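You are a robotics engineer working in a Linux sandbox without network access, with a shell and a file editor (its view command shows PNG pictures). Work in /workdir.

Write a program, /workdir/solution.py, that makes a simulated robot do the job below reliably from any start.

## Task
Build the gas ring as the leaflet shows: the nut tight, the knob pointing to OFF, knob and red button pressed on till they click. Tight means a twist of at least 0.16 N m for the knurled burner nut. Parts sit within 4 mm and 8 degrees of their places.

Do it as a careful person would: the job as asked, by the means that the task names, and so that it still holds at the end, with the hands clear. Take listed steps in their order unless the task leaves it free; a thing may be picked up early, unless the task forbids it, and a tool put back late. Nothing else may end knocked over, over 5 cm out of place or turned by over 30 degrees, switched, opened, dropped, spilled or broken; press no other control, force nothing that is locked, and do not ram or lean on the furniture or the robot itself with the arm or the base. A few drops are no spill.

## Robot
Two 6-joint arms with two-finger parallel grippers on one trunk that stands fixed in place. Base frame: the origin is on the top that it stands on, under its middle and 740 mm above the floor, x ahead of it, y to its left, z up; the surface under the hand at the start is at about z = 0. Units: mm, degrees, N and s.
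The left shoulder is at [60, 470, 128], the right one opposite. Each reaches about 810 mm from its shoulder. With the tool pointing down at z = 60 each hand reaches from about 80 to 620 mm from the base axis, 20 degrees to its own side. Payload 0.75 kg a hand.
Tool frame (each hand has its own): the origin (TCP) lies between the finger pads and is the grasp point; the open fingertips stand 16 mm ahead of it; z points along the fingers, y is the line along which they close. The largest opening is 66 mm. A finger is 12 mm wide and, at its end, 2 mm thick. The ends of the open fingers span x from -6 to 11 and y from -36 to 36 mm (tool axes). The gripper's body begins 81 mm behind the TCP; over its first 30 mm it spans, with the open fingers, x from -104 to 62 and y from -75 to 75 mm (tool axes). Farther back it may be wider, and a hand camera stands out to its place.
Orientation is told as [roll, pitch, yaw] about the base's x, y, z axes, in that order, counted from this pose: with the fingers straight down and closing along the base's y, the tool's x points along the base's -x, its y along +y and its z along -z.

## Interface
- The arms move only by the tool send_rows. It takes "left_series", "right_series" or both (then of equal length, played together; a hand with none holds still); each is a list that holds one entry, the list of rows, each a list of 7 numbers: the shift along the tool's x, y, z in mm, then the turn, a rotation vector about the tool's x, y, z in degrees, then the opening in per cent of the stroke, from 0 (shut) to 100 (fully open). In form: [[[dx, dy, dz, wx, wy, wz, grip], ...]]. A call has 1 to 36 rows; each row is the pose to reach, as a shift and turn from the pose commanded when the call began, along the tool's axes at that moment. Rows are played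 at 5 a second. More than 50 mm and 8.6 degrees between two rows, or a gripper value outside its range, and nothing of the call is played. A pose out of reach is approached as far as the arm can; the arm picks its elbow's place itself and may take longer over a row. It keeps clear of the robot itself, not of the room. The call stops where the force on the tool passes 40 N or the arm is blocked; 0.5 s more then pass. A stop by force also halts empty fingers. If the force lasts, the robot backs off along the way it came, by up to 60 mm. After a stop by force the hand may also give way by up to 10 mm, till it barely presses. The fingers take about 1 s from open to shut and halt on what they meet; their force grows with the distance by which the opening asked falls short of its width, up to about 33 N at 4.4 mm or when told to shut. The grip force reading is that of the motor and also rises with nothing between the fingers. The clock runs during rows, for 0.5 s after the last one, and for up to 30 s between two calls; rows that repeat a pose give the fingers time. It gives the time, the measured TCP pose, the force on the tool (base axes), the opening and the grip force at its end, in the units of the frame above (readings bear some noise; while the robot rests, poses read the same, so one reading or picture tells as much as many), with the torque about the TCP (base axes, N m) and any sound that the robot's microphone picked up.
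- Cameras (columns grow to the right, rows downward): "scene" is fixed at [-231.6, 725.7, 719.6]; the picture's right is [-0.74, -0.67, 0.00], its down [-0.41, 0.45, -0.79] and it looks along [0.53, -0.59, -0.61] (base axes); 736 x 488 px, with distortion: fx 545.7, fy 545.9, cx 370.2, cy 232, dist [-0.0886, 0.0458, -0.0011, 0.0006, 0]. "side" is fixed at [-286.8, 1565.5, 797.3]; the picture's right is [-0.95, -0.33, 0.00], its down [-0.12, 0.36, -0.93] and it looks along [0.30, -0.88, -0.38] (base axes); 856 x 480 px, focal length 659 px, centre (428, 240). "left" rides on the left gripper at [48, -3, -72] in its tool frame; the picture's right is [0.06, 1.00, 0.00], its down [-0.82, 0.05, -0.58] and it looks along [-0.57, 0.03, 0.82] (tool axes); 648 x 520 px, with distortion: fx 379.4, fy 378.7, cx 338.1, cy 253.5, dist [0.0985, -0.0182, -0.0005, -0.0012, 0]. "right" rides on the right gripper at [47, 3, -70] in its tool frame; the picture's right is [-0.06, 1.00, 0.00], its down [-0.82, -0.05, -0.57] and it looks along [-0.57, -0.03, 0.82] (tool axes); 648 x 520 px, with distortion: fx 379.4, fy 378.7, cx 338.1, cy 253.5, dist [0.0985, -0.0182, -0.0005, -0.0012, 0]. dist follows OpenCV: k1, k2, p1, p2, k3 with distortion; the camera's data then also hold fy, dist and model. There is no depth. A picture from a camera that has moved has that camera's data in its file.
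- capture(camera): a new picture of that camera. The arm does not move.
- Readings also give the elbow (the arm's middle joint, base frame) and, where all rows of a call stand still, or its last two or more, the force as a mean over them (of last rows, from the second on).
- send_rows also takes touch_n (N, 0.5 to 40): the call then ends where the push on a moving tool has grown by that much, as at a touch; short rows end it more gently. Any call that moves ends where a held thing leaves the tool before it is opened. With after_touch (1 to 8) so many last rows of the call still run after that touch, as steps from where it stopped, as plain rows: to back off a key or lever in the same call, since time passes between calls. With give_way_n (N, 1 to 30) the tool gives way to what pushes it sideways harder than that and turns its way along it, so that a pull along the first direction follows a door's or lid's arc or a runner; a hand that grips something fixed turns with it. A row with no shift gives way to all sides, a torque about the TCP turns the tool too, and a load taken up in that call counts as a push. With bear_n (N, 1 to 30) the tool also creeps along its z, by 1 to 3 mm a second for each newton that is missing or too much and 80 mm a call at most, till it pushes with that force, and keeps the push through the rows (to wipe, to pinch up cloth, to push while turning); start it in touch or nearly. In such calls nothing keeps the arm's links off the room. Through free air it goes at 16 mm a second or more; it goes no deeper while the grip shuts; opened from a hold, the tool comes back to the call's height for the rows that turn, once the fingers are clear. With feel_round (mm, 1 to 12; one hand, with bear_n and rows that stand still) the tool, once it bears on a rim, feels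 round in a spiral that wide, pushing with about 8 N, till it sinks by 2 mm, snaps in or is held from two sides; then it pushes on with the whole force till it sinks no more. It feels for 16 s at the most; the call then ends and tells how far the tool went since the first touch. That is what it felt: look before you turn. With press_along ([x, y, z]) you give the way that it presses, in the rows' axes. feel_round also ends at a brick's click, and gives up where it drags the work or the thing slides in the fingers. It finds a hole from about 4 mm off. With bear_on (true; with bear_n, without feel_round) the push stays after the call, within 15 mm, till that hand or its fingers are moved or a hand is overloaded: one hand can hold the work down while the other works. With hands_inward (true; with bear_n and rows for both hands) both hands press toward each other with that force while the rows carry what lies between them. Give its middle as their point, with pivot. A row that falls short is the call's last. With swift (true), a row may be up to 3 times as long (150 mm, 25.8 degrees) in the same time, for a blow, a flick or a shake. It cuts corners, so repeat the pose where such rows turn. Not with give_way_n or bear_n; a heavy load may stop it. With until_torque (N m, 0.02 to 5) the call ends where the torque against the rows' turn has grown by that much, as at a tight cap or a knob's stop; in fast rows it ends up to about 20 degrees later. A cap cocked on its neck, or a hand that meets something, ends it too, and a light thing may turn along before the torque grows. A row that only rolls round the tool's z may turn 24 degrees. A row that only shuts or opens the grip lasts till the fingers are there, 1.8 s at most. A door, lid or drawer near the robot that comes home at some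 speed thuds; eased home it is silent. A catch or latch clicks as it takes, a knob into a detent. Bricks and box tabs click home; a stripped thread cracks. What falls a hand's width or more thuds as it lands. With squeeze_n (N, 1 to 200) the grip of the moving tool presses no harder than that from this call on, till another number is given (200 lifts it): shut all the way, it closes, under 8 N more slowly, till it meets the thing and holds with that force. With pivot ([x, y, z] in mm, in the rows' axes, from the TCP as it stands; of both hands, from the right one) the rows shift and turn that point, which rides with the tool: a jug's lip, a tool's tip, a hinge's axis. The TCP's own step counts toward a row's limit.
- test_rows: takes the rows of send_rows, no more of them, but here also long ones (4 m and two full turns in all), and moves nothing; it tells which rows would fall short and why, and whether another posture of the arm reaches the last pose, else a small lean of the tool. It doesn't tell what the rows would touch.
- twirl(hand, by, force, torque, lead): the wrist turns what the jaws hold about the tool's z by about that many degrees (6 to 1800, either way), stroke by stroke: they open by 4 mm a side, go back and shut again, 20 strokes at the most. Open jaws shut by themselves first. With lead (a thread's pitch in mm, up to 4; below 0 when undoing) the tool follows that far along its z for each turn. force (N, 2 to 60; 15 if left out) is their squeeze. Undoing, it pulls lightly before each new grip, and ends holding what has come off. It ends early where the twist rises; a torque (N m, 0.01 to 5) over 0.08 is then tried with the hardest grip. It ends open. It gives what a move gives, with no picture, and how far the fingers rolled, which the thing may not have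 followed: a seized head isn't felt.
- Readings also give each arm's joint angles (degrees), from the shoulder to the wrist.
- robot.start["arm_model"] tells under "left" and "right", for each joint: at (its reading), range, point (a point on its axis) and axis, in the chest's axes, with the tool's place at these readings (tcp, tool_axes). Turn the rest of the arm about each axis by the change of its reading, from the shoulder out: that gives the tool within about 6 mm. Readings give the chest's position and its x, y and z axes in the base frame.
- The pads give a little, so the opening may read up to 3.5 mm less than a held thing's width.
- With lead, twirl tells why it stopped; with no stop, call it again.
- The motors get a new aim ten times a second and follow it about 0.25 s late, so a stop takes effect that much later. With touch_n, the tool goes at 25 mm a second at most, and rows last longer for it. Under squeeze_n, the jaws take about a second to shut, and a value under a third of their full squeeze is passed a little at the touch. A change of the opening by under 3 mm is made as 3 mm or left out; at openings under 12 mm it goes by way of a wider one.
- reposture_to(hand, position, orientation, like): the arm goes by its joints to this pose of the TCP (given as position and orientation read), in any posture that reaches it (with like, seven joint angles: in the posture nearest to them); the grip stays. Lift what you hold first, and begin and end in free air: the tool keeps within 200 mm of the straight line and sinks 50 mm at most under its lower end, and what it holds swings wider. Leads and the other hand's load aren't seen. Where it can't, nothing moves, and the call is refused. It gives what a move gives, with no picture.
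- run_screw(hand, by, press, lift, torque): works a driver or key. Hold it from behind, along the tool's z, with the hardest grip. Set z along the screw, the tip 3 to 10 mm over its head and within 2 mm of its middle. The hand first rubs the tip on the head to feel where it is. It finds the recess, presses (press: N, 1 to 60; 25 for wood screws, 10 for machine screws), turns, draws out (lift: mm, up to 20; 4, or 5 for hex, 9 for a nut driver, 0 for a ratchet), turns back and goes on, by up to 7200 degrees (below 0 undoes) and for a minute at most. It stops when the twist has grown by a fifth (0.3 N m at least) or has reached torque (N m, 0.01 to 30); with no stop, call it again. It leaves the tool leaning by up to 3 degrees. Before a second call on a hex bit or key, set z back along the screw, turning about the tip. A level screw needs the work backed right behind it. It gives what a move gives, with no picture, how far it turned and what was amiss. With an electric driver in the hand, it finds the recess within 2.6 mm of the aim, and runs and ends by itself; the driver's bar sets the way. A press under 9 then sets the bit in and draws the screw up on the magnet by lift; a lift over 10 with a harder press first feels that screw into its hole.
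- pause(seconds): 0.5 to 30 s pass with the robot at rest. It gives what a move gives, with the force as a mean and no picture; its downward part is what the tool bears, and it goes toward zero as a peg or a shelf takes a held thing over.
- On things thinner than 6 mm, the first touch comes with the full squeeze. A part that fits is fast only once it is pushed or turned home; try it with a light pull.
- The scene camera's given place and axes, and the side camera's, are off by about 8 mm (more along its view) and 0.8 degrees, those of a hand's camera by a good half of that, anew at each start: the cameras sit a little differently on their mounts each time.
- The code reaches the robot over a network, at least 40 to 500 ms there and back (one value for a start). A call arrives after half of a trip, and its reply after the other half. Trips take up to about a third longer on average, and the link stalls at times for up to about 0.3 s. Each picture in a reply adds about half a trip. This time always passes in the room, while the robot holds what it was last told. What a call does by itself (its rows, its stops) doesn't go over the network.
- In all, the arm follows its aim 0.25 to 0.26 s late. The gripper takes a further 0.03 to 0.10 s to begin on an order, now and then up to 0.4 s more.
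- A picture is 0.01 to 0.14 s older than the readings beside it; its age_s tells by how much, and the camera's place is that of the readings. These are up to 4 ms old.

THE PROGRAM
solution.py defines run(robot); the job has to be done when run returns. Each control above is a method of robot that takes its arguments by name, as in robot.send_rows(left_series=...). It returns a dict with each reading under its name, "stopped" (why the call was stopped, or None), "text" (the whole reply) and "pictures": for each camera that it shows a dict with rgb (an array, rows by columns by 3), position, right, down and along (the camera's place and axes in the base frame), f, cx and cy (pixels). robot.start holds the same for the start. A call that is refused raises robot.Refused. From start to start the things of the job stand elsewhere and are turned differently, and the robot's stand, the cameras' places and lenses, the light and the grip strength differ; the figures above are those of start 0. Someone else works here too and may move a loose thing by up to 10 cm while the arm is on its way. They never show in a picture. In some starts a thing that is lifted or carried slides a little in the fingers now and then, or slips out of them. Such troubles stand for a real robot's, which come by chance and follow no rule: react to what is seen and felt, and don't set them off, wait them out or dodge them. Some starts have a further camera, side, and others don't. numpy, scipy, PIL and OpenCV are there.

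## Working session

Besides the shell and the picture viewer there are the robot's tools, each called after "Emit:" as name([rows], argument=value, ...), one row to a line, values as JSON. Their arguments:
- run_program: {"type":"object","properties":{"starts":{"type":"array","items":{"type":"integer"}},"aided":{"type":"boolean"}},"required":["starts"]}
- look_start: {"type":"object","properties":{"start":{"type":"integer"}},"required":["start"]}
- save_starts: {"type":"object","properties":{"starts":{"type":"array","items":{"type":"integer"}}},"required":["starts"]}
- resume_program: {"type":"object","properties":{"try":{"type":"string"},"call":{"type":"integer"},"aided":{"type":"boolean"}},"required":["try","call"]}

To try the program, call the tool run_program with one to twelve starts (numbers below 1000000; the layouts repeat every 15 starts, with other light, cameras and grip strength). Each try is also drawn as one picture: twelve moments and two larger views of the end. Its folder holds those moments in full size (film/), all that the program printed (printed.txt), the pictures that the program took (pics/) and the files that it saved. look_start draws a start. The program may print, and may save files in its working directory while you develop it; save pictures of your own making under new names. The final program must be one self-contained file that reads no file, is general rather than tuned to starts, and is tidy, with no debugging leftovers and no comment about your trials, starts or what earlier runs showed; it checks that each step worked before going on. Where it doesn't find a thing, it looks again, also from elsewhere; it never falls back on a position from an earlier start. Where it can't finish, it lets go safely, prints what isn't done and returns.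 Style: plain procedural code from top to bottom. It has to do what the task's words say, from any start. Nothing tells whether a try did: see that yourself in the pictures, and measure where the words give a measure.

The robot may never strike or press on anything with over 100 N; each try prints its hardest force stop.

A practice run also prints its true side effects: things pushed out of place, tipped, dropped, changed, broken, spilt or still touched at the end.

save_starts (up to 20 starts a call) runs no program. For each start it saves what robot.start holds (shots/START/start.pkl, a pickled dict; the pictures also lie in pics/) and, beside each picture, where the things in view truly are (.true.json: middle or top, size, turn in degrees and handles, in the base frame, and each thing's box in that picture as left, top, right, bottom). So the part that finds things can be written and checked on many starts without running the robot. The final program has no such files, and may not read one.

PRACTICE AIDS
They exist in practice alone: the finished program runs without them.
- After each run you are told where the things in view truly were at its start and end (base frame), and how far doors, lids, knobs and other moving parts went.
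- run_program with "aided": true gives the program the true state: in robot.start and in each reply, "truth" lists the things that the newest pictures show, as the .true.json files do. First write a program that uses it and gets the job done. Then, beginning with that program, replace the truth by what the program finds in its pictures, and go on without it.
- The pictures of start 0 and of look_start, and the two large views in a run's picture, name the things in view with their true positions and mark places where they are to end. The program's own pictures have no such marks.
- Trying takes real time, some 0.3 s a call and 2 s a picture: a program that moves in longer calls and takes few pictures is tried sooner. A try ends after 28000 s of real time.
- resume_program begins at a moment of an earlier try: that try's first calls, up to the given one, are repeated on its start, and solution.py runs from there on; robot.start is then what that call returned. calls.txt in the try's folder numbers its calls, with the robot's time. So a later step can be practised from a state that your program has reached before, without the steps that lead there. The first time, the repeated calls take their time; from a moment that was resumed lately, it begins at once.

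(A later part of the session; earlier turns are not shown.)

```bash
cd /workdir && cat src/1_*.py src/2_*.py src/3_*.py
```

```text
"""Builds the gas ring as its leaflet shows.

The hand cameras are first calibrated against the stand, the mat and the fingers. Each part is then
found by its colour, measured by fitting its shape to the pictures, picked up, measured again in the
fingers and put in its place. Lengths are in mm, angles in degrees, poses are 4 x 4 matrices.
"""
import functools
import itertools
from types import SimpleNamespace

import cv2
import numpy as np
from numpy.linalg import inv, norm
from scipy.optimize import least_squares
from scipy.spatial import cKDTree
from scipy.spatial.transform import Rotation

HANDS = ("left", "right")
job = SimpleNamespace()  # the robot and all that is known about it and the table; filled by begin()


# ---------------------------------------------------------------- geometry

def pose(shift=(0, 0, 0), turn=(0, 0, 0)):
    """Pose from a shift and a rotation vector."""
    T = np.eye(4)
    T[:3, :3] = cv2.Rodrigues(np.radians(np.array(turn, float)))[0]
    T[:3, 3] = shift
    return T


def yaw(angle, shift=(0, 0, 0)):
    return pose(shift, (0, 0, angle))


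def pitch(angle, shift=(0, 0, 0)):
    return pose(shift, (0, angle, 0))


def rise(height):
    return pose((0, 0, height))


def apply(T, points):
    return np.asarray(points, float) @ T[:3, :3].T + T[:3, 3]


def turn_of(T):
    return Rotation.from_matrix(T[:3, :3]).as_rotvec(degrees=True)


def nudge(T, step, about=(0, 0, 0)):
    """T shifted by step[:3] and turned by step[3:] about its own point `about`, along the outer axes."""
    centre = apply(T, about)
    return pose(centre + step[:3], step[3:]) @ pose(-centre) @ T


def step_between(A, B):
    """The step that nudges A into B."""
    return np.r_[B[:3, 3] - A[:3, 3], turn_of(B @ inv(A))]


def bearing(v):
    return np.degrees(np.arctan2(v[1], v[0]))


def heading(angle):
    return np.array([np.cos(np.radians(angle)), np.sin(np.radians(angle)), 0])


def nearest_turn(T, like, symmetry):
    """T turned about its own z by a multiple of `symmetry`, or freely if that is 0, to lie like the other pose."""
    angle = bearing((inv(T) @ like)[:3, 0])
    return T @ yaw(symmetry * round(angle / symmetry) if symmetry else angle)


def project(lens, points):
    """Pixels of points given in the camera's axes."""
    depth = np.maximum(points[..., 2], 1.0)
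    x, y = points[..., 0] / depth, points[..., 1] / depth
    k1, k2, p1, p2 = lens.dist[:4]
    r = np.minimum(x * x + y * y, 2.5)
    gain = 1 + k1 * r + k2 * r * r
    return np.stack([lens.fx * (x * gain + 2 * p1 * x * y + p2 * (r + 2 * x * x)) + lens.cx,
                     lens.fy * (y * gain + p1 * (r + 2 * y * y) + 2 * p2 * x * y) + lens.cy], -1)


def on_plane(lens, camera, pixels, height):
    """Where the rays through these pixels meet a level plane; rays that miss it end far away."""
    matrix = np.array([[lens.fx, 0, lens.cx], [0, lens.fy, lens.cy], [0, 0, 1]])
    flat = cv2.undistortPoints(np.array(pixels, float).reshape(-1, 1, 2), matrix, lens.dist).reshape(-1, 2)
    rays = np.c_[flat, np.ones(len(flat))] @ camera[:3, :3].T
    return camera[:3, 3] + rays * ((height - camera[2, 3]) / np.minimum(rays[:, 2], -1e-3))[:, None]
# ---------------------------------------------------------------- shapes

def circle(radius, corners):
    angles = np.arange(corners) * 2 * np.pi / corners
    return max(radius, 1e-3) * np.c_[np.cos(angles), np.sin(angles)]


def rectangle(x0, x1, y0, y1):
    return np.array([[x0, y0], [x1, y0], [x1, y1], [x0, y1]], float)


def rounded(*corners):
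    """An outline from (x, y, cut, pieces): each corner is cut back along both sides and joined by an arc in pieces."""
    points = []
    for before, (x, y, cut, pieces), after in zip(corners[-1:] + corners, corners, corners[1:] + corners[:1]):
        a, b = (np.subtract(end[:2], (x, y)) / norm(np.subtract(end[:2], (x, y))) for end in (before, after))
        points += [(x, y) + cut * (a * (1 - np.sin(t)) + b * (1 - np.cos(t))) for t in np.linspace(0, np.pi / 2, pieces + 1)]
    return np.array(points)


def loft(colour, loops, T=np.eye(4)):
    """A solid through (outline, height) loops: outer walls run upward, inner walls downward."""
    vertices = np.concatenate([np.c_[loop, np.full(len(loop), z)] for loop, z in loops])
    n = len(loops[0][0])
    i, j = np.arange(n), (np.arange(n) + 1) % n
    faces = np.concatenate([np.c_[i, j, j + n, i + n] + k * n for k in range(len(loops) - 1)])
    return colour, apply(T, vertices), faces


def lathe(colour, profile, corners=32, T=np.eye(4)):
    return loft(colour, [(circle(r, corners), z) for r, z in profile], T)


def shrunk(outline, hub=None):
    """The outline drawn together to a point, which closes a loft."""
    hub = outline.mean(0) if hub is None else hub
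    return hub + (outline - hub) * 1e-4


def prism(colour, outline, z0, z1, T=np.eye(4), top=None, hub=None):
    top = outline if top is None else top
    return loft(colour, [(shrunk(outline, hub), z0), (outline, z0), (top, z1), (shrunk(top, hub), z1)], T)


def block(colour, x0, x1, y0, y1, z0, z1, T=np.eye(4)):
    return prism(colour, rectangle(x0, x1, y0, y1), z0, z1, T)


def spot(colour, outline, T):
    """A flat mark that faces along the z of T."""
    return loft(colour, [(outline, 0), (shrunk(outline), 0)], T)


def surface_points(quads, spacing=4.0):
    points = []
    for a, b, c, d in quads:
        s = np.linspace(0, 1, int(max(norm(b - a), norm(c - d)) / spacing) + 2)[:, None, None]
        t = np.linspace(0, 1, int(max(norm(d - a), norm(c - b)) / spacing) + 2)[None, :, None]
        points.append(((a + (b - a) * s) * (1 - t) + (d + (c - d) * s) * t).reshape(-1, 3))
    points = np.concatenate(points)
    return points[np.unique(np.round(points / spacing), axis=0, return_index=True)[1]]


def shape(*solids):
    """Joins solids into a mesh with its edges and a cloud of points on its surface."""
    starts = np.cumsum([0] + [len(solid[1]) for solid in solids])
    vertices = np.concatenate([solid[1] for solid in solids])
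    faces = np.concatenate([solid[2] + start for solid, start in zip(solids, starts)])
    colours = np.array([solid[0] for solid in solids for _ in solid[2]])
    quads = vertices[faces]
    normals = np.cross(quads[:, 2] - quads[:, 0], quads[:, 3] - quads[:, 1])
    normals /= norm(normals, axis=1, keepdims=True) + 1e-12
    owner = {(a, b): k for k, face in enumerate(faces) for a, b in zip(face, np.roll(face, -1))}
    edges = np.array([(a, b, k, owner.get((b, a), k)) for (a, b), k in owner.items()
                      if norm(vertices[a] - vertices[b]) > 0.05 and (a < b or (b, a) not in owner)])
    flatness = np.where(edges[:, 2] == edges[:, 3], 0, (normals[edges[:, 2]] * normals[edges[:, 3]]).sum(1))
    bent = flatness < 0.99999
    return SimpleNamespace(vertices=vertices, faces=faces, colours=colours, normals=normals, edges=edges[bent],
                           sharp=flatness[bent] < 0.82, cloud=surface_points(quads),
                           painted=np.concatenate([[np.ptp(v[:, 2]) < 1e-6] * len(f) for _, v, f in solids]),
                           centre=(vertices.min(0) + vertices.max(0)) / 2)


SOCKET_ANGLES = (45, 135, 225, 315)
KNOB_SPINDLE, BUTTON_SPINDLE = (-142.0, 0.0), (-142.0, -53.6)
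SUPPORT_HOLDERS = [(113.5, -180 - 58 * k, 0) for k in range(4)]
HEAD_CUPS = list(itertools.product((-111.3, -47.2), (-360, -295), [0]))
MAT_TOP = 8.0


def stand_solids():
    """The stand about the foot of its ring's axis, with the valve box toward -x."""
    solids = [lathe("blue", [(98.2, 56.3), (108, 56.3), (108, 72.1), (98.2, 72.1), (98.2, 56.3)], 72),
              lathe("blue", [(22.1, 8), (22.1, 30.2), (20, 30.2), (20, 36), (0, 36)], 24),
              lathe("blue", [(10.1, 15), (10.1, 120)], 16, pitch(-90, (0, 0, 19.8))),
              block("brass", -8.5, 8.5, -8.5, 8.5, 36, 53.1),
              lathe("other", [(2.9, 53.1), (2.9, 70), (0, 70)], 12),
              block("other", -162.5, -114.7, -76.6, 36.8, 0, 33.2),
              lathe("brass", [(5.3, 36.8), (5.3, 69.9), (0, 69.9)], 12, pose((-138.1, 0, 18), (-90, 0, 0)))]
    wall, hole = rectangle(107.9, 138.4, -9.7, 9.7), rectangle(112.8, 133.8, -4.95, 4.95)
    for angle in SOCKET_ANGLES:
        solids += [loft("blue", [(wall, 58.6), (wall, 80), (hole, 80), (hole, 58.6)], yaw(angle)),
                   block("blue", 104.7, 137.5, -9.6, 9.6, 0, 56.3, yaw(angle)),
                   block("blue", 15, 105.7, -6.6, 6.6, 9.2, 18.5, yaw(angle))]
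    for x, y in (KNOB_SPINDLE, BUTTON_SPINDLE):
        solids += [lathe("brass", [(8.1, 33.2), (8.1, 37.1), (0, 37.1)], 6, pose((x, y, 0))),
                   lathe("brass", [(2.8, 37.1), (2.8, 46.2), (0, 46.2)], 12, pose((x, y, 0)))]
    return solids


def cross_solids():
    tip = [38.3 * heading(0) + 13 * heading(a) for a in np.linspace(-90, 90, 11)]
    fillet = [(21, 21, 0) + 8 * heading(a) for a in np.linspace(-90, -180, 5)]
    outline = np.concatenate([apply(yaw(a), tip + fillet) for a in range(0, 360, 90)])[:, :2]
    square = 9.5 * outline / np.abs(outline).max(1, keepdims=True)
    body = loft("rust", [(outline, 0), (outline, 20), (square, 20), (square, 0), (outline, 0)])
    return [body] + [spot("black", circle(8.5, 24), yaw(a) @ pose((38, 0, 20.05))) for a in range(0, 360, 90)]


def knob_solids():
    """The knob with its mark toward +x."""
    bar = [(rounded(*[(x, y, 2.1 - inset, 3) for x, y in rectangle(inset - 14.8, 14.8 - inset, inset - 5.8, 5.8 - inset)]), z)
           for inset, z in rounded((0, 12, 0, 0), (0, 26.1, 2, 3), (2, 26.1, 0, 0))[:-1]]
    return [lathe("white", rounded((0, 0, 0, 0), (15.4, 0, 0, 0), (14.7, 13.6, 1.5, 3), (0, 13.6, 0, 0))),
            loft("white", bar + [(shrunk(bar[0][0]), 26.1)]),
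            spot("red", rectangle(0.5, 13.5, -1.5, 1.5), rise(26.4))]


def finger_solids(width, base=False):
    """The fingers at an opening, in the tool's axes, with or without their bulky bases."""
    solids = []
    for side in (1, -1):
        def section(x0, x1, y0, y1):
            return rectangle(x0, x1, *sorted((side * (width / 2 + y0), side * (width / 2 + y1))))
        solids.append(prism("black", section(-19.4, 18.1, 5, 25.8), -34, 16, top=section(-1.35, 8.6, 0, 2)))
        if base:
            solids.append(prism("black", section(-21, 36, 8, 42), -42, -35))
    return solids


BORE = spot("black", circle(3, 12), pitch(180, (0, 0, -0.05)))
STAND = shape(*stand_solids())
MAT = shape(block("mat", -150, 150, -400, 400, -MAT_TOP, 0))
MAT_FITTINGS = shape(*[block("mat", -15.5, 15.5, -9.5, 9.5, 0, 20, pose(place)) for place in SUPPORT_HOLDERS],
                     *[lathe("mat", [(14, 0), (14, 11), (8.5, 11), (8.5, 0)], 16, pose(place)) for place in HEAD_CUPS])
RING = shape(lathe("steel", [(60, 0), (92.5, 0), (96, 24.4), (106, 24.4), (105, 26), (94.9, 26), (92, 5.9), (88.5, 2.7),
                             (63.2, 2.7), (63.2, 18.9), (60, 18.9), (60, 0)], 72))
CROSS = shape(*cross_solids())
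NUT = shape(lathe("brass", [(3.2, 2.5), (14.3, 2.5), (14.0, 16), (3.2, 16), (3.2, 2.5)]),
            lathe("brass", [(3.2, 2.5), (3.2, 0), (8, 0), (8, 2.5)], 16))
HEAD = shape(lathe("grey", [(7.6, 14.2), (15.3, 14.2), (15.35, 27.2), (14.5, 29.6), (12.6, 31.8), (9.3, 33.7), (0, 34)]),
             lathe("black", [(0, 0), (7.6, 0), (7.6, 14.2)], 24))
SUPPORT = shape(prism("black", rounded((9.9, 0, 1.8, 1), (9.9, 44, 6, 4), (-76.4, 44, 2.3, 3), (-76.4, 36.1, 2.3, 3),
                                       (-9.9, 27.1, 4.5, 3), (-9.9, 0, 1.8, 1)), -4.4, 4.4, pose(turn=(90, 0, 0)), hub=(0, 35)))
KNOB = shape(*knob_solids(), BORE)
BUTTON = shape(lathe("red", rounded((0, 0, 0, 0), (9.4, 0, 0, 0), (8.9, 18.6, 1, 3), (0, 18.6, 0, 0))), BORE)
# ---------------------------------------------------------------- arms

SHOULDER = {"left": np.array([60.0, 470, 128]), "right": np.array([60.0, -470, 128])}
UPPER_ARM, FOREARM, WRIST_TO_TCP = (60.0, 0, 300), 300.0, 199.7
JOINT_LOW, JOINT_HIGH = np.array([-165, -98, 26, -150, 10, -168]), np.array([165, 66, 172, 150, 121, 168])
PLAY = np.array([0.14, 0.95, 0.35, 0.14, 0.2, 0.17])  # about how far each joint trails its command
MOST_SAG = np.array([0.8, 3.0, 2.5, 1.5, 2.0, 1.5])  # and how far its weight may pull it off
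STIFFNESS = np.array([2.3, 4.5, 5.0, 1.4, 1.75, 0.5])  # N m for each degree that a joint is commanded beyond its angle
FINGERS_DOWN = pitch(180)
STROKE = 66.0


class Unfinished(Exception):
    """The job cannot go on."""


class Setback(Exception):
    """A step has gone wrong, and can be tried again."""


def side_of(hand):
    return 1 if hand == "left" else -1


def other(hand):
    return "right" if hand == "left" else "left"


def forward(hand, q):
    elbow = yaw(q[0], SHOULDER[hand]) @ pitch(q[1]) @ pitch(q[2], UPPER_ARM)
    return elbow @ yaw(q[3], (0, 0, FOREARM)) @ pitch(q[4]) @ yaw(q[5]) @ rise(WRIST_TO_TCP)


def joints_for(hand, T):
    """Joint angles for one tool pose or a stack of them; beyond its reach the elbow is stretched."""
    wrist = T[..., :3, 3] - T[..., :3, 2] * WRIST_TO_TCP - SHOULDER[hand]
    upper, crook = norm(UPPER_ARM), np.arctan2(UPPER_ARM[0], UPPER_ARM[2])
    waist = np.arctan2(wrist[..., 1], wrist[..., 0])
    bend = np.arccos(np.clip(((wrist ** 2).sum(-1) - upper ** 2 - FOREARM ** 2) / (2 * upper * FOREARM), -1, 1))
    lean = (np.arctan2(norm(wrist[..., :2], axis=-1), wrist[..., 2])
            - np.arctan2(FOREARM * np.sin(bend), upper + FOREARM * np.cos(bend)))
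    forearm = Rotation.from_euler("ZY", np.stack([waist, lean + bend], -1)).as_matrix()
    M = forearm.swapaxes(-1, -2) @ T[..., :3, :3]
    return np.degrees(np.stack([waist, lean - crook, bend + crook, np.arctan2(M[..., 1, 2], M[..., 0, 2]),
                                np.arccos(np.clip(M[..., 2, 2], -1, 1)), np.arctan2(M[..., 2, 1], -M[..., 2, 0])], -1))


def joint_room(hand, T):
    """Degrees left to the nearest joint limit at true tool poses; below zero they are out of reach."""
    q = joints_for(hand, T) - job.arms[hand].offsets
    return np.minimum(q - JOINT_LOW, JOINT_HIGH - q).min(-1)


def loading(q):
    """How friction grows in the joints as the arm reaches out."""
    reach = 305 * np.sin(np.radians(q[1] + 11)) + FOREARM * np.sin(np.radians(q[1] + q[2]))
    return np.array([1, 0.2 + 0.0024 * reach, 1, 1, 1, 1])


def tool(hand):
    """Where the tool truly is."""
    arm = job.arms[hand]
    return forward(hand, arm.joints + arm.offsets)


def take_readings(reply):
    for hand, arm in job.arms.items():
        arm.read = pose(reply[hand + "_position"])
        arm.read[:3, :3] = Rotation.from_euler("xyz", reply[hand + "_orientation"], degrees=True).as_matrix()
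        arm.read = arm.read @ FINGERS_DOWN
        arm.joints = joints_for(hand, arm.read)
        arm.posture, arm.width = list(reply[hand + "_joint angles"]), reply[hand + "_grip_width"]
        arm.force = np.array(reply[hand + "_wrist_force"])
        if arm.load:
            arm.load.pose = tool(hand) @ arm.seating
    job.clicks += any(sound in str(reply.get("heard")) for sound in ("click", "snap"))
    return reply


def rows_for(hand, commands):
    arm = job.arms[hand]
    origin, turn, rows = inv(forward(hand, arm.command)), np.zeros(3), []
    for step in [origin @ forward(hand, q) for q in commands]:
        short = turn_of(step)
        turn = min(short, short * (1 - 360 / max(norm(short), 1e-6)), key=lambda way: norm(way - turn))
        rows.append([*map(float, step[:3, 3]), *map(float, turn), 100 * arm.opening / STROKE])
    return rows


def in_short_steps(hand, commands):
    """The commands, with more put between those that lie too far apart for one row."""
    steps = []
    for before, after in zip([job.arms[hand].command, *commands], commands):
        change = step_between(forward(hand, before), forward(hand, after))
        only_rolls = np.allclose(before[:5], after[:5])
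        count = int(max(norm(change[:3]) / 45, norm(change[3:]) / (22 if only_rolls else 8))) + 1
        steps += list(np.linspace(before, after, count + 1)[1:])
    return steps


def send(hand, commands, opening=None, **options):
    """Plays commanded joint angles as rows. Returns the reply, with `done` if all of them were played."""
    arm, commands = job.arms[hand], in_short_steps(hand, commands)
    arm.opening = arm.opening if opening is None else float(np.clip(opening, 0, STROKE))
    for first in range(0, len(commands), 18):
        chunk = commands[first:first + 18]
        reply = take_readings(job.robot.send_rows(**{hand + "_series": [rows_for(hand, chunk)]}, **options))
        reply["done"] = not reply["stopped"] and "out of reach" not in reply["text"]
        arm.command = chunk[-1]
        if not reply["done"] or "bear_n" in options:
            arm.command, arm.adrift = arm.joints, True
        if arm.load and arm.width < 0.4 * arm.grasp.width:
            part, arm.load = arm.load, None
            part.held = False
            raise Setback(f"the {part.kind.name} has slipped out of the fingers")
        if not reply["done"]:
            break
    return reply


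def renew_command(hand):
    """After a stop the commanded pose is only roughly known; this sets it anew, which needs free air."""
    arm = job.arms[hand]
    T = forward(hand, arm.joints + arm.sag)
    orientation = Rotation.from_matrix((T @ FINGERS_DOWN)[:3, :3]).as_euler("xyz", degrees=True)
    try:
        reply = job.robot.reposture_to(hand=hand, position=T[:3, 3].tolist(), orientation=orientation.tolist(), like=arm.posture)
    except job.robot.Refused:
        return
    arm.command, arm.adrift = joints_for(hand, T), bool(reply["stopped"])
    note('renewed', hand, joints_for(hand, T) - arm.joints, reply['clock'])
    take_readings(reply)


def follow(hand, path, opening=None, free=True, **options):
    """Moves through true joint angles. Friction makes each joint trail its command and weight pulls it off, so it is
    commanded ahead by both; a move through free air brings them up to date."""
    arm = job.arms[hand]
    start, lag, ways = arm.joints, arm.command - arm.joints, np.zeros(6)
    path, commands = np.array(path) - arm.offsets, []
    turned_up = lag > arm.sag
    for before, q in zip([start, *path], path):
        turning = np.abs(q - before) > 0.03
        ways = np.where(turning, np.sign(q - before), ways)
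        lag = np.where(turning, arm.sag + ways * arm.play * loading(q), lag)
        commands.append(q + lag)
    reply = send(hand, commands + commands[-1:] * 2, opening, **options)
    if free and reply["done"]:
        miss = np.clip(path[-1] - arm.joints, -2, 2) * np.abs(ways)
        usual = np.clip(miss, -PLAY - 0.3, PLAY + 0.3)
        reversed_nearby = ((ways > 0) != turned_up) & (np.abs(path - start).max() < 8)
        play = np.clip(arm.play + 0.2 * ways * usual * reversed_nearby, 0.6 * PLAY, 1.4 * PLAY)
        sag = arm.sag + miss - 0.35 * usual + ways * (arm.play - play) * loading(path[-1])
        arm.sag, arm.play = np.clip(sag, -MOST_SAG, MOST_SAG), play
    return reply


def line(hand, start, end, pace):
    """Joint angles along a straight line, at most `pace` mm apart."""
    step = step_between(start, end)
    count = int(max(norm(step[:3]) / pace, norm(step[3:]) / 6)) + 1
    return [joints_for(hand, nudge(start, step * (k + 1) / count)) for k in range(count)]


def move(hand, T, pace=20, opening=None, **options):
    return follow(hand, line(hand, tool(hand), T, pace), opening, **options)


def settle(hand, T, within=0.5):
    """Moves to T and corrects until the tool is over it; a small error in height is left alone."""
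    for attempt in range(7):
        miss = step_between(T, tool(hand))
        if norm(miss[:2]) < within * (1 + attempt / 4) and abs(miss[2]) < 1.5 and norm(miss[3:]) < 0.7:
            return True
        held_up = attempt > 2 and norm(miss[:3]) > 7
        if held_up or not move(hand, rise(miss[2] - 0.3 if abs(miss[2]) < 1.2 else 0) @ T, 6)["done"]:
            return False
    return norm(step_between(T, tool(hand))[:3]) < 3


def arrive_from_above(hand, T, within):
    """Comes straight down to T, again and again until the tool ends right over it; friction then acts in the joints
    as it will on the way further down. Returns whether it has come near."""
    for attempt in range(6):
        path = line(hand, tool(hand), rise(7) @ T, 6) + [joints_for(hand, rise(height) @ T) for height in (7, 4, 2, 0)]
        if not follow(hand, path)["done"]:
            return False
        miss = step_between(T, tool(hand))
        if norm(miss[:2]) < within * (1 + attempt / 4) and abs(miss[2]) < 2.5:
            return True
    return norm(miss[:2]) < 3


def grip(hand, opening, **options):
    """Opens or shuts the fingers and returns the width that they reach."""
    send(hand, [job.arms[hand].command] * 3, opening, **options)
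    return job.arms[hand].width


def roll(hand, angle, pace=20, **options):
    """Turns the last joint alone to an angle. Returns whether it got there."""
    command = job.arms[hand].command
    count = int(abs(angle - command[5]) / pace) + 1
    return send(hand, list(np.linspace(command, np.r_[command[:5], angle], count + 1)[1:]), **options)["done"]


def bear_down(hand, force, rows=2, **options):
    """Presses straight down with a force."""
    return send(hand, [job.arms[hand].command] * rows, bear_n=force, press_along=(-tool(hand)[2, :3]).tolist(), **options)


def push_more(hand, force):
    """Adds a force, in the base's axes, to that with which the fingertips push on what they touch."""
    arm = job.arms[hand]
    tips = np.array([apply(forward(hand, arm.joints + arm.offsets + step), (3, 0, 16)) for step in np.eye(7, 6) / 10])
    levers = (tips[:6] - tips[6]) / np.radians(0.1) / 1000
    return send(hand, [arm.command + levers @ force / STIFFNESS] * 3)


def swing(hand, start, end, height):
    """Tool poses along a move by the joints that rises to at least `height` between its ends."""
    q0, q1 = joints_for(hand, start), joints_for(hand, end)
    count = 2
    while True:
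        even = np.linspace(0, 1, count + 1)
        shares = (even + even ** 2 * (3 - 2 * even)) / 2
        poses = np.array([forward(hand, q0 + (q1 - q0) * share) for share in shares])
        ramps = np.minimum(start[2, 3] + 700 * shares, end[2, 3] + 700 * (1 - shares))
        poses[:, 2, 3] = np.maximum(poses[:, 2, 3], np.minimum(ramps, height))
        steps = np.array([step_between(A, B) for A, B in zip(poses, poses[1:])])
        excess = max(norm(steps[:, :3], axis=1).max() / 32, norm(steps[:, 3:], axis=1).max() / 6.5)
        if excess <= 1:
            return poses[1:]
        count = int(count * excess) + 1
```

```bash
cd /workdir && cat src/4_*.py src/5_*.py
```

```text
# ---------------------------------------------------------------- pictures

# A tone is (warmth, greenness, brightness), counted from the mat's own tone. Each colour is a few clusters of tones,
# given by their mean and their spread.
COLOURS = {
    "mat": [(0.0, 0.0, 0.1, 0.04, 0.015, 0.45), (0.05, 0.01, -0.5, 0.07, 0.025, 0.5)],
    "wood": [(0.24, -0.1, 0.85, 0.12, 0.03, 0.17), (0.38, -0.125, 0.45, 0.09, 0.02, 0.22),
             (0.5, -0.1, 0.2, 0.07, 0.02, 0.25), (0.62, -0.09, -0.15, 0.08, 0.02, 0.3),
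             (0.8, -0.06, -0.7, 0.12, 0.03, 0.4)],
    "blue": [(-0.53, -0.1, -0.2, 0.12, 0.025, 0.45), (-0.69, -0.07, -0.4, 0.08, 0.02, 0.35),
             (-0.65, -0.02, -0.9, 0.24, 0.03, 0.5)],
    "grey": [(-0.09, -0.13, -0.25, 0.06, 0.015, 0.45), (0.05, -0.125, -0.9, 0.11, 0.022, 0.5)],
    "black": [(-0.09, -0.17, -0.9, 0.06, 0.02, 0.55), (0.03, -0.15, -1.3, 0.1, 0.04, 0.4),
              (0.05, -0.17, -2.0, 0.2, 0.04, 0.5)],
    "rust": [(0.25, -0.16, -0.45, 0.08, 0.015, 0.4), (0.26, -0.15, -1.1, 0.1, 0.025, 0.5)],
    "brass": [(0.8, 0.16, 0.3, 0.2, 0.05, 0.4), (1.2, 0.22, -0.3, 0.15, 0.04, 0.4), (1.35, 0.32, -0.9, 0.37, 0.12, 0.5)],
    "red": [(0.6, -0.37, 0.0, 0.28, 0.07, 0.7), (1.05, -0.58, -0.2, 0.21, 0.08, 0.4),
            (1.47, -0.7, -0.5, 0.2, 0.05, 0.4), (1.5, -0.54, -1.1, 0.26, 0.08, 0.5)],
    "white": [(0.01, -0.13, 0.7, 0.09, 0.02, 0.25), (0.15, -0.115, 0.25, 0.1, 0.015, 0.4)],
    "steel": [(0.01, -0.14, 0.3, 0.08, 0.02, 0.5), (0.2, -0.12, -0.35, 0.11, 0.02, 0.5)],
}
GROUNDS = ("mat", "wood", "blue")
TONE_LOW, TONE_STEP, TONE_COUNT = np.array([-1.5, -0.8, -2.6]), np.array([0.03, 0.015, 0.15]), (128, 96, 26)


def colour_tables():
    """For each colour and each cell of the tone space, how surely that tone shows the colour; the last entry
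    stands for burnt-out pixels."""
    cells = TONE_LOW + TONE_STEP * (np.indices(TONE_COUNT).reshape(3, -1).T + 0.5)
    density = {colour: sum(np.exp(-0.5 * np.square((cells - c[:3]) / c[3:]).sum(1)) / np.prod(c[3:])
                           for c in clusters) / len(clusters) for colour, clusters in COLOURS.items()}
    weight = {colour: 1 if colour in GROUNDS else 0.04 for colour in COLOURS}
    total = sum(weight[colour] * density[colour] for colour in COLOURS) + 0.3
    burnt_out = {"white": 0.5, "wood": 0.6, "steel": 0.5}
    return {colour: np.float32(np.r_[own / (total + (1 - weight[colour]) * own), burnt_out.get(colour, 0)])
            for colour, own in density.items()}


COLOUR_TABLES = colour_tables()


def tones_of(rgb):
    red, green, blue = cv2.split(np.log(cv2.GaussianBlur(rgb.astype(np.float32), (0, 0), 1.0) + 4))
    return cv2.merge([red - blue, green - (red + blue) / 2, (red + green + blue) / 3])


def mat_tone(tones):
    """The colour of the mat in a picture, or None if little of it shows."""
    sample = tones[::3, ::3].reshape(-1, 3)
    green = sample[(np.abs(sample[:, 0] - 0.1) < 0.25) & (np.abs(sample[:, 1] - 0.17) < 0.07) & (sample[:, 2] > 3.5)]
    return np.median(green, axis=0) if len(green) > 0.04 * len(sample) else None


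def tone_cells(tones):
    cells = np.moveaxis(((tones - TONE_LOW) / TONE_STEP).astype(np.int32), -1, 0)
    return np.ravel_multi_index(cells, TONE_COUNT, mode="clip").astype(np.int32)


def camera_of(shot):
    arm = job.arms[shot.hand]
    return forward(shot.hand, shot.joints + arm.offsets) @ arm.mount


def finger_mask(shot):
    mask = np.zeros(shot.image.shape[:2], np.uint8)
    to_camera = inv(job.arms[shot.hand].mount)
    for _, vertices, faces in finger_solids(shot.width, base=True):
        pixels = project(shot.lens, apply(to_camera, surface_points(vertices[faces], 8)))
        cv2.fillConvexPoly(mask, cv2.convexHull(np.clip(pixels, -3000, 3000).astype(np.int32)), 1)
    return cv2.dilate(mask, np.ones((7, 7), np.uint8)) > 0


def look(hand):
    arm = job.arms[hand]
    picture = job.robot.capture(camera=hand)["pictures"][hand]
    lens = SimpleNamespace(fx=picture["f"], fy=picture.get("fy", picture["f"]), cx=picture["cx"], cy=picture["cy"],
                           dist=np.array(picture.get("dist", np.zeros(5)), float))
    if arm.mount is None:
        given = pose(picture["position"])
        given[:3, :3] = Rotation.from_matrix(np.c_[picture["right"], picture["down"], picture["along"]]).as_matrix()
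        arm.mount = arm.given_mount = inv(arm.read) @ given
    tones = tones_of(picture["rgb"])
    tone = mat_tone(tones)
    if tone is not None:
        arm.tones.append(tone)
    shot = SimpleNamespace(hand=hand, lens=lens, joints=arm.joints, width=arm.width,
                           image=cv2.GaussianBlur(picture["rgb"], (0, 0), 0.6),
                           cells=tone_cells(tones - np.median(arm.tones or [(0.08, 0.16, 4.7)], axis=0)))
    shot.cells[shot.image.min(2) > 225] = -1
    shot.blocked = finger_mask(shot)
    return shot


def likeness(shot, colour):
    """For each pixel, from 0 to 1, how surely it shows this colour."""
    return COLOUR_TABLES[colour][shot.cells]


def clearness(shot, points):
    """For each point, from 0 to 1, how well the shot shows it: not if the stand is in the way or the light too bright."""
    local = apply(inv(camera_of(shot)), points)
    seen, clear = in_picture(shot, local), np.zeros(len(points))
    column, row = np.round(project(shot.lens, local[seen])).astype(int).T
    cells = shot.cells[row, column]
    clear[seen] = np.where(cells < 0, 0.2, 1.01 - COLOUR_TABLES["blue"][cells])
    return clear


def in_picture(shot, points):
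    """Which points, given in the camera's axes, lie in the picture and not behind the fingers."""
    pixels = np.round(project(shot.lens, points)).astype(int)
    size = np.array(shot.blocked.shape[::-1])
    inside = (pixels > 3).all(1) & (pixels < size - 4).all(1) & (norm(points[:, :2], axis=1) < 1.3 * points[:, 2])
    inside[inside] = ~shot.blocked[pixels[inside, 1], pixels[inside, 0]]
    return inside


def hidden(mesh, M, points):
    """Which points lie behind a mesh; M and the points are in the camera's axes."""
    quads, normals = apply(M, mesh.vertices)[mesh.faces], mesh.normals @ M[:3, :3].T
    distance = (quads[:, 0] * normals).sum(1)
    facing = (distance < 0) & (quads[:, :, 2].min(1) > 5)
    quads, normals, distance = quads[facing], normals[facing], distance[facing]
    ranges = norm(points, axis=1)
    rays = points / ranges[:, None]
    through = np.ones((len(points), len(quads)), bool)
    for k in range(4):
        through &= rays @ np.cross(quads[:, k], quads[:, (k + 1) % 4]).T <= 1e-9
    i, j = np.nonzero(through)
    behind = np.zeros(len(points), bool)
    behind[i[distance[j] / np.minimum((rays[i] * normals[j]).sum(1), -1e-9) < ranges[i] - 0.6]] = True
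    return behind


def visible_edges(shot, mesh, M, screens=()):
    """Points along the edges of a mesh that show in the shot, with their pixels and outward normals."""
    vertices = apply(M, mesh.vertices)
    front = (vertices[mesh.faces[:, 0]] * (mesh.normals @ M[:3, :3].T)).sum(1) < 0
    a, b, face, twin = mesh.edges.T
    rim = front[face] != front[twin]
    shown = np.nonzero((rim | mesh.sharp & front[face]) & (np.maximum(vertices[a, 2], vertices[b, 2]) > 15))[0]
    ranges = np.maximum(norm(vertices[a[shown]] + vertices[b[shown]], axis=1) / 2, 40)
    lengths = norm(vertices[a[shown]] - vertices[b[shown]], axis=1) * shot.lens.fx / ranges
    ends = np.r_[0, np.cumsum(lengths)]
    along = np.arange(0.5, ends[-1], np.clip(ends[-1] / 900, 2.5, 7))
    k = np.searchsorted(ends, along) - 1
    edge, share = shown[k], (along - ends[k]) / lengths[k]
    runs = mesh.vertices[b[edge]] - mesh.vertices[a[edge]]
    points = mesh.vertices[a[edge]] + runs * share[:, None]
    keep = in_picture(shot, apply(M, points))
    for screen, S in [(mesh, M), *screens]:
        keep[keep] = ~hidden(screen, S, apply(M, points[keep]))
    edge, points, runs = edge[keep], points[keep], runs[keep]
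    pixels = project(shot.lens, apply(M, points))
    runs = project(shot.lens, apply(M, points + 0.1 * runs / norm(runs, axis=1, keepdims=True))) - pixels
    runs *= (np.where(front[face[edge]], 1, -1) / (norm(runs, axis=1) + 1e-9))[:, None]
    return SimpleNamespace(points=points, pixels=pixels, normals=np.c_[-runs[:, 1], runs[:, 0]], rim=rim[edge],
                           colours=mesh.colours[np.where(front[face[edge]], face[edge], twin[edge])])


def slopes(image, edges, reach):
    """How an image changes along the normals of edge points, at each half pixel within reach."""
    offsets = np.arange(-reach - 1.5, reach + 1.6, 0.5)
    total = 0
    for side in (-1.5, 0, 1.5):
        centres = edges.pixels + side * edges.normals[:, ::-1] * (1, -1)
        grid = (centres[:, None] + edges.normals[:, None] * offsets[:, None]).astype(np.float32)
        total = total + np.float32(cv2.remap(image, grid, None, cv2.INTER_LINEAR, borderMode=cv2.BORDER_REPLICATE))
    return offsets[2:-2], (total[:, 4:] + total[:, 3:-1] - total[:, 1:-3] - total[:, :-4]) / 6


def match_edges(shot, mesh, M, reach, screens=()):
    """Finds the picture's edge near each edge point. A long reach takes only rims, by their colour."""
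    edges = visible_edges(shot, mesh, M, screens)
    edges.found, edges.offsets = np.zeros(len(edges.points), bool), np.zeros(len(edges.points))
    if len(edges.points) == 0:
        return edges
    offsets, change = slopes(shot.image, edges, reach)
    strength = norm(change, axis=2)
    if reach > 6:
        strength[:] = 0
        for colour in set(edges.colours[edges.rim]) & set(COLOURS):
            own = edges.rim & (edges.colours == colour)
            strength[own] = -30 * slopes(likeness(shot, colour), edges, reach)[1][own]
    before, middle, after = strength[:, :-2], strength[:, 1:-1], strength[:, 2:]
    peaks = np.where((middle >= before) & (middle > after) & (middle > 4), middle, 0)
    best = (np.sqrt(peaks) * np.exp(-(offsets[1:-1] / reach) ** 2)).argmax(1)
    before, middle, after, peak = (v[np.arange(len(best)), best] for v in (before, middle, after, peaks))
    edges.found = peak > 0
    edges.offsets = offsets[1:-1][best] + 0.25 * (before - after) / np.minimum(before - 2 * middle + after, -1e-6)
    return edges


def fit(terms, spread, reaches, start=None):
    """Fits meshes to pictures. Each term is (shot, mesh, place, screens): place(x) gives the mesh's pose in the
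    camera's axes for the unknowns x, which are expected within `spread` of zero. Returns x and, for each term,
    the share of its edge points that meet an edge of the picture, and their number."""
    spread = np.array(spread, float)
    x = np.zeros(len(spread)) if start is None else np.array(start, float)
    for reach in reaches:
        rows, misses, weights, agreement = [], [], [], []
        for shot, mesh, place, screens in terms:
            M = place(x)
            edges = match_edges(shot, mesh, M, reach, screens)
            agreement.append((np.sum(edges.found & (np.abs(edges.offsets) < 1.2)) / max(len(edges.found), 1),
                              len(edges.found)))
            points, pixels, normals = (v[edges.found] for v in (edges.points, edges.pixels, edges.normals))
            moved = np.array([apply(place(x + step), points) for step in 0.01 * np.eye(len(x))])
            rows.append(((project(shot.lens, moved) - pixels) * normals).sum(2).T / 0.01)
            misses.append(edges.offsets[edges.found])
            weights.append(np.full(len(points), min(0.4, 60 / max(len(points), 1)) * (3 / max(reach, 3))))
        rows, misses, weights = np.concatenate(rows), np.concatenate(misses), np.concatenate(weights)
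        step = np.zeros(len(x))
        for scale in np.array([1, 0.5, 0.3, 0.25, 0.25, 0.25]) * reach:
            weighted = rows.T * (weights / (1 + ((rows @ step - misses) / scale) ** 2))
            step = np.linalg.solve(weighted @ rows + np.diag(spread ** -2), weighted @ misses - x / spread ** 2)
        x = x + step
    return x, np.array(agreement)


def pooled(agreement):
    """The share of edge points that agree, over several terms of a fit."""
    return agreement[:, 0] @ agreement[:, 1] / (agreement[:, 1].sum() + 5)


def fit_near_or_far(terms, spread, start=None, other_starts=()):
    """The better of two fits: one that trusts the expected poses, and one that first seeks the rims by their colour.
    While a term agrees badly, the other starts are tried as well."""
    def merit(found):
        return found[1][:, 0] @ np.sqrt(found[1][:, 1])

    best = max((fit(terms, spread, reaches, start) for reaches in [(6, 5, 4, 3, 3), (16, 12, 8, 6, 4, 3, 3)]), key=merit)
    for start in other_starts:
        if best[1][:, 0].min() < 0.65:
            found = fit(terms, spread, (12, 8, 6, 5, 4, 3, 3), np.r_[start, np.zeros(len(spread) - len(start))])
            best = found if merit(found) > 1.1 * merit(best) else best
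    return best


def match_colours(shot, mesh, T, span):
    """Slides the mesh's coloured silhouette over the picture by up to `span` pixels. Tells the pixel of its centre
    where it fits best, the area in square mm that speaks for it less that against it (votes), its whole area, and by
    how much its colours show more inside it than around it (contrast)."""
    M = inv(camera_of(shot)) @ T
    vertices, centre = apply(M, mesh.vertices), apply(M, mesh.centre)
    pixels = np.clip(project(shot.lens, vertices), -300, np.array(shot.blocked.shape[::-1]) + 300)
    corner = np.floor(pixels.min(0)).astype(int) - 6
    size = (np.ceil((pixels.max(0) - corner) / 2) + 4).astype(int)
    names, labels = np.unique(mesh.colours, return_inverse=True)
    quads, canvas = vertices[mesh.faces], np.zeros(2 * size[::-1], np.uint8)
    front = np.nonzero((quads[:, 0] * (mesh.normals @ M[:3, :3].T)).sum(1) < 0)[0]
    polygons = np.round((pixels - corner) * 16).astype(np.int32)[mesh.faces]
    for k in front[np.argsort(-norm(quads[front].mean(1), axis=1) + 100 * mesh.painted[front])]:
        cv2.fillConvexPoly(canvas, polygons[k], int(labels[k]) + 1, shift=4)
    canvas = canvas[::2, ::2]
    wanted = [corner[k] - span + 2 * np.arange(size[k] + span) for k in (1, 0)]
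    window = np.ix_(*(np.clip(wanted[k], 0, shot.blocked.shape[k] - 1) for k in (0, 1)))
    shown = ~shot.blocked[window] & (window[0] == wanted[0][:, None]) & (window[1] == wanted[1])
    likes = {label + 1: COLOUR_TABLES[colour][shot.cells[window]] for label, colour in enumerate(names)
             if colour in COLOURS and (canvas == label + 1).any()}
    votes = sum((cv2.matchTemplate((2 * like - 1) * shown, np.float32(canvas == label), cv2.TM_CCORR)
                 for label, like in likes.items()), np.zeros((span + 1, span + 1)))
    row, column = np.unravel_index(votes.argmax(), votes.shape)
    under = np.s_[row:row + size[1], column:column + size[0]]
    like = np.max([np.zeros(shown.shape), *likes.values()], axis=0)[under]
    away = cv2.distanceTransform(np.uint8(canvas == 0), cv2.DIST_L2, 3)
    inside, around = (like[shown[under] & band] for band in (away == 0, (away > 1) & (away < 3.5)))
    cell = (2 * centre[2] / shot.lens.fx) ** 2
    return SimpleNamespace(pixel=project(shot.lens, centre) + 2 * np.array([column, row]) - span,
                           votes=votes.max() * cell, area=max(np.count_nonzero(canvas), 1) * cell,
                           contrast=inside.sum() / (len(inside) + 1) - around.sum() / (len(around) + 1))


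def slide_to_colours(shots, mesh, T, span, level=True):
    """T shifted, freely or about level, to where the shots show the mesh's colours, and how much of them it covers."""
    centre = apply(T, mesh.centre)
    normal = np.diag([1e-4, 1e-4, 0.5 if level else 1e-4])
    target, total = normal @ centre, 0
    for shot in shots:
        camera = camera_of(shot)
        reach = int(span * shot.lens.fx / norm(centre - camera[:3, 3]) / 2) * 2
        match = match_colours(shot, mesh, T, reach)
        ray = on_plane(shot.lens, camera, match.pixel, 0)[0] - camera[:3, 3]
        across = (np.eye(3) - np.outer(ray, ray) / ray.dot(ray)) * np.clip(match.votes / match.area, 0.01, 1) ** 2
        normal, target, total = normal + across, target + across @ camera[:3, 3], total + match.votes
    return pose(np.linalg.solve(normal, target) - centre) @ T, total / len(shots)
# ---------------------------------------------------------------- keeping clear

def column(x, y, radius, height):
    return lathe("other", [(radius, 0), (radius, height), (0, height)], 16, pose((x, y, 0)))


ROBOT = shape(column(0, 0, 48, 55), column(0, 0, 25, 400), *[column(x, y, radius, height) for x, y, _ in SHOULDER.values()
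                                                             for radius, height in [(100, 25), (62, 150)]])
MAT_BORDER = MAT.cloud[(np.abs(MAT.cloud[:, :2]) > (145, 395)).any(1) & (MAT.cloud[:, 2] > -1)]
HAND_BODY = shape(block("other", -104, 62, -75, 75, -200, -81), block("other", 30, 70, -25, 25, -110, -58),
                  block("other", -21, 36, -55, 55, -81, -42))
HAND_CORNERS = np.array([*itertools.product((-104, 66), (-75, 75), (-81, -200)), (70, 0, -58)], float)


def off_the_mat(points):
    """How far points lie outside the mat along its x and its y; below zero is inside."""
    return np.abs(apply(inv(job.mat), points)[..., :2]) - MAT.vertices[:, :2].max(0)


def above_ground(points):
    """How high points are over the mat or the table."""
    return points[..., 2] - (MAT_TOP if job.mat is None else np.where(off_the_mat(points).max(-1) < 0, MAT_TOP, 0))


def obstacles(but=None):
    """Points on everything that stands on the table, but for one part."""
    clouds = [ROBOT.cloud[::5], *job.scenery]
    clouds += [apply(job.stand, STAND.cloud)] if job.stand is not None else []
    clouds += [apply(part.pose, part.kind.mesh.cloud) for part in job.parts if part is not but and not part.held]
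    return np.concatenate(clouds)


@functools.cache
def fingers(width):
    return shape(*finger_solids(width, base=True))


def hand_cloud(T, opening):
    return apply(T, np.r_[fingers(round(opening)).cloud, HAND_BODY.cloud[::11]])


def arm_cloud(hand):
    """Points on a hand and on what it holds."""
    arm = job.arms[hand]
    load = [apply(arm.load.pose, arm.load.kind.mesh.cloud)] if arm.load else []
    return np.concatenate([hand_cloud(tool(hand), arm.width), *load])


def gap_to(T, opening, cloud):
    """About how far the hand at pose T stays from the cloud's points, up to 40 mm."""
    x, y, z = inv(T)[:3, :3] @ (cloud - T[:3, 3]).T
    near = (z < 56) & (z > -240) & (np.abs(x + 17) < 127) & (np.abs(y) < 115)
    x, y, z, half = x[near], np.abs(y[near]), z[near], opening / 2
    back = np.clip((16 - z) / 50, 0, 1)
    finger = np.maximum.reduce([z - 16, -36 - z, 0.93 * (-1.4 - 18 * back - x), x - 8.6 - 9.5 * back,
                                half + 5 * back - y, 0.9 * (y - half - 2 - 24 * back)])
    base = np.maximum.reduce([z + 34, -81 - z, -21 - x, x - 36, y - half - 42])
    camera = np.maximum.reduce([z + 58, -110 - z, 30 - x, x - 70, y - 25])
    body = np.maximum.reduce([z + 81, -200 - z, -104 - x, x - 62, y - 75])
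    return np.minimum.reduce([finger, base, camera, body]).min(initial=40)


def clearance(T, opening, cloud):
    """The same for the cloud and the table."""
    tips = [(x, side * (opening / 2 + 2), 16) for x in (-1.4, 8.6) for side in (-1, 1)]
    return min(gap_to(T, opening, cloud), above_ground(apply(T, np.r_[HAND_CORNERS, tips])).min())


def accepted(hand, poses):
    """Whether the robot finds that the hand can go through these poses without meeting the robot's own body."""
    arm = job.arms[hand]
    picked = np.array(poses)[np.unique(np.linspace(0, len(poses) - 1, 36).astype(int))]
    rows = rows_for(hand, joints_for(hand, picked) - arm.offsets)
    return "would fall short" not in job.robot.test_rows(**{hand + "_series": [rows]})["text"]


def way_to(hand, T):
    """Tool poses along the lowest way to T that keeps the hand and its load clear of everything, or None."""
    arm, start, cloud = job.arms[hand], tool(hand), np.r_[obstacles(), arm_cloud(other(hand))]
    tree = cKDTree(cloud) if arm.load else None

    def room(P):
        gap = clearance(P, arm.opening, cloud)
        if arm.load:
            carried = apply(P @ arm.seating, arm.load.kind.mesh.cloud[::4])
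            gap = min(gap, tree.query(carried, distance_upper_bound=40)[0].min(), above_ground(carried).min())
        return gap

    needed = min(15, room(start) - 2, room(T) - 2)
    lowest, limit = min(start[2, 3], T[2, 3]), min(-4, joint_room(hand, start) - 1)
    for height in np.arange(lowest, max(lowest + 1, 300), 20):
        poses = swing(hand, start, T, height)
        if joint_room(hand, poses).min() > limit and all(room(P) >= needed for P in poses) and accepted(hand, poses):
            return poses
    return None


def home(hand):
    return yaw(-15 * side_of(hand), (300, side_of(hand) * 480, 240)) @ FINGERS_DOWN


def go(hand, T):
    """Takes the hand to T; if there is no straight way, then from higher up or from a high pose on its own side."""
    def along(poses):
        reply = follow(hand, joints_for(hand, poses))
        if "force" in str(reply["stopped"]):
            raise Setback(f"the {hand} hand has met something on its way")
        return reply["done"]

    if job.arms[hand].adrift:
        renew_command(hand)
    drawn_back = pose(np.r_[0.08 * (SHOULDER[hand] - tool(hand)[:3, 3])[:2], 60]) @ tool(hand)
    for stop in (None, drawn_back, home(hand)):
        if stop is not None and (poses := way_to(hand, stop)) is not None:
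            along(poses)
        if (poses := way_to(hand, T)) is not None:
            return along(poses)
    return False


def go_home(hand):
    return norm(step_between(tool(hand), home(hand))) < 40 or go(hand, home(hand))


def travel(hand, T):
    """Like go, after the other hand has made room."""
    go_home(other(hand))
    return go(hand, T)
```

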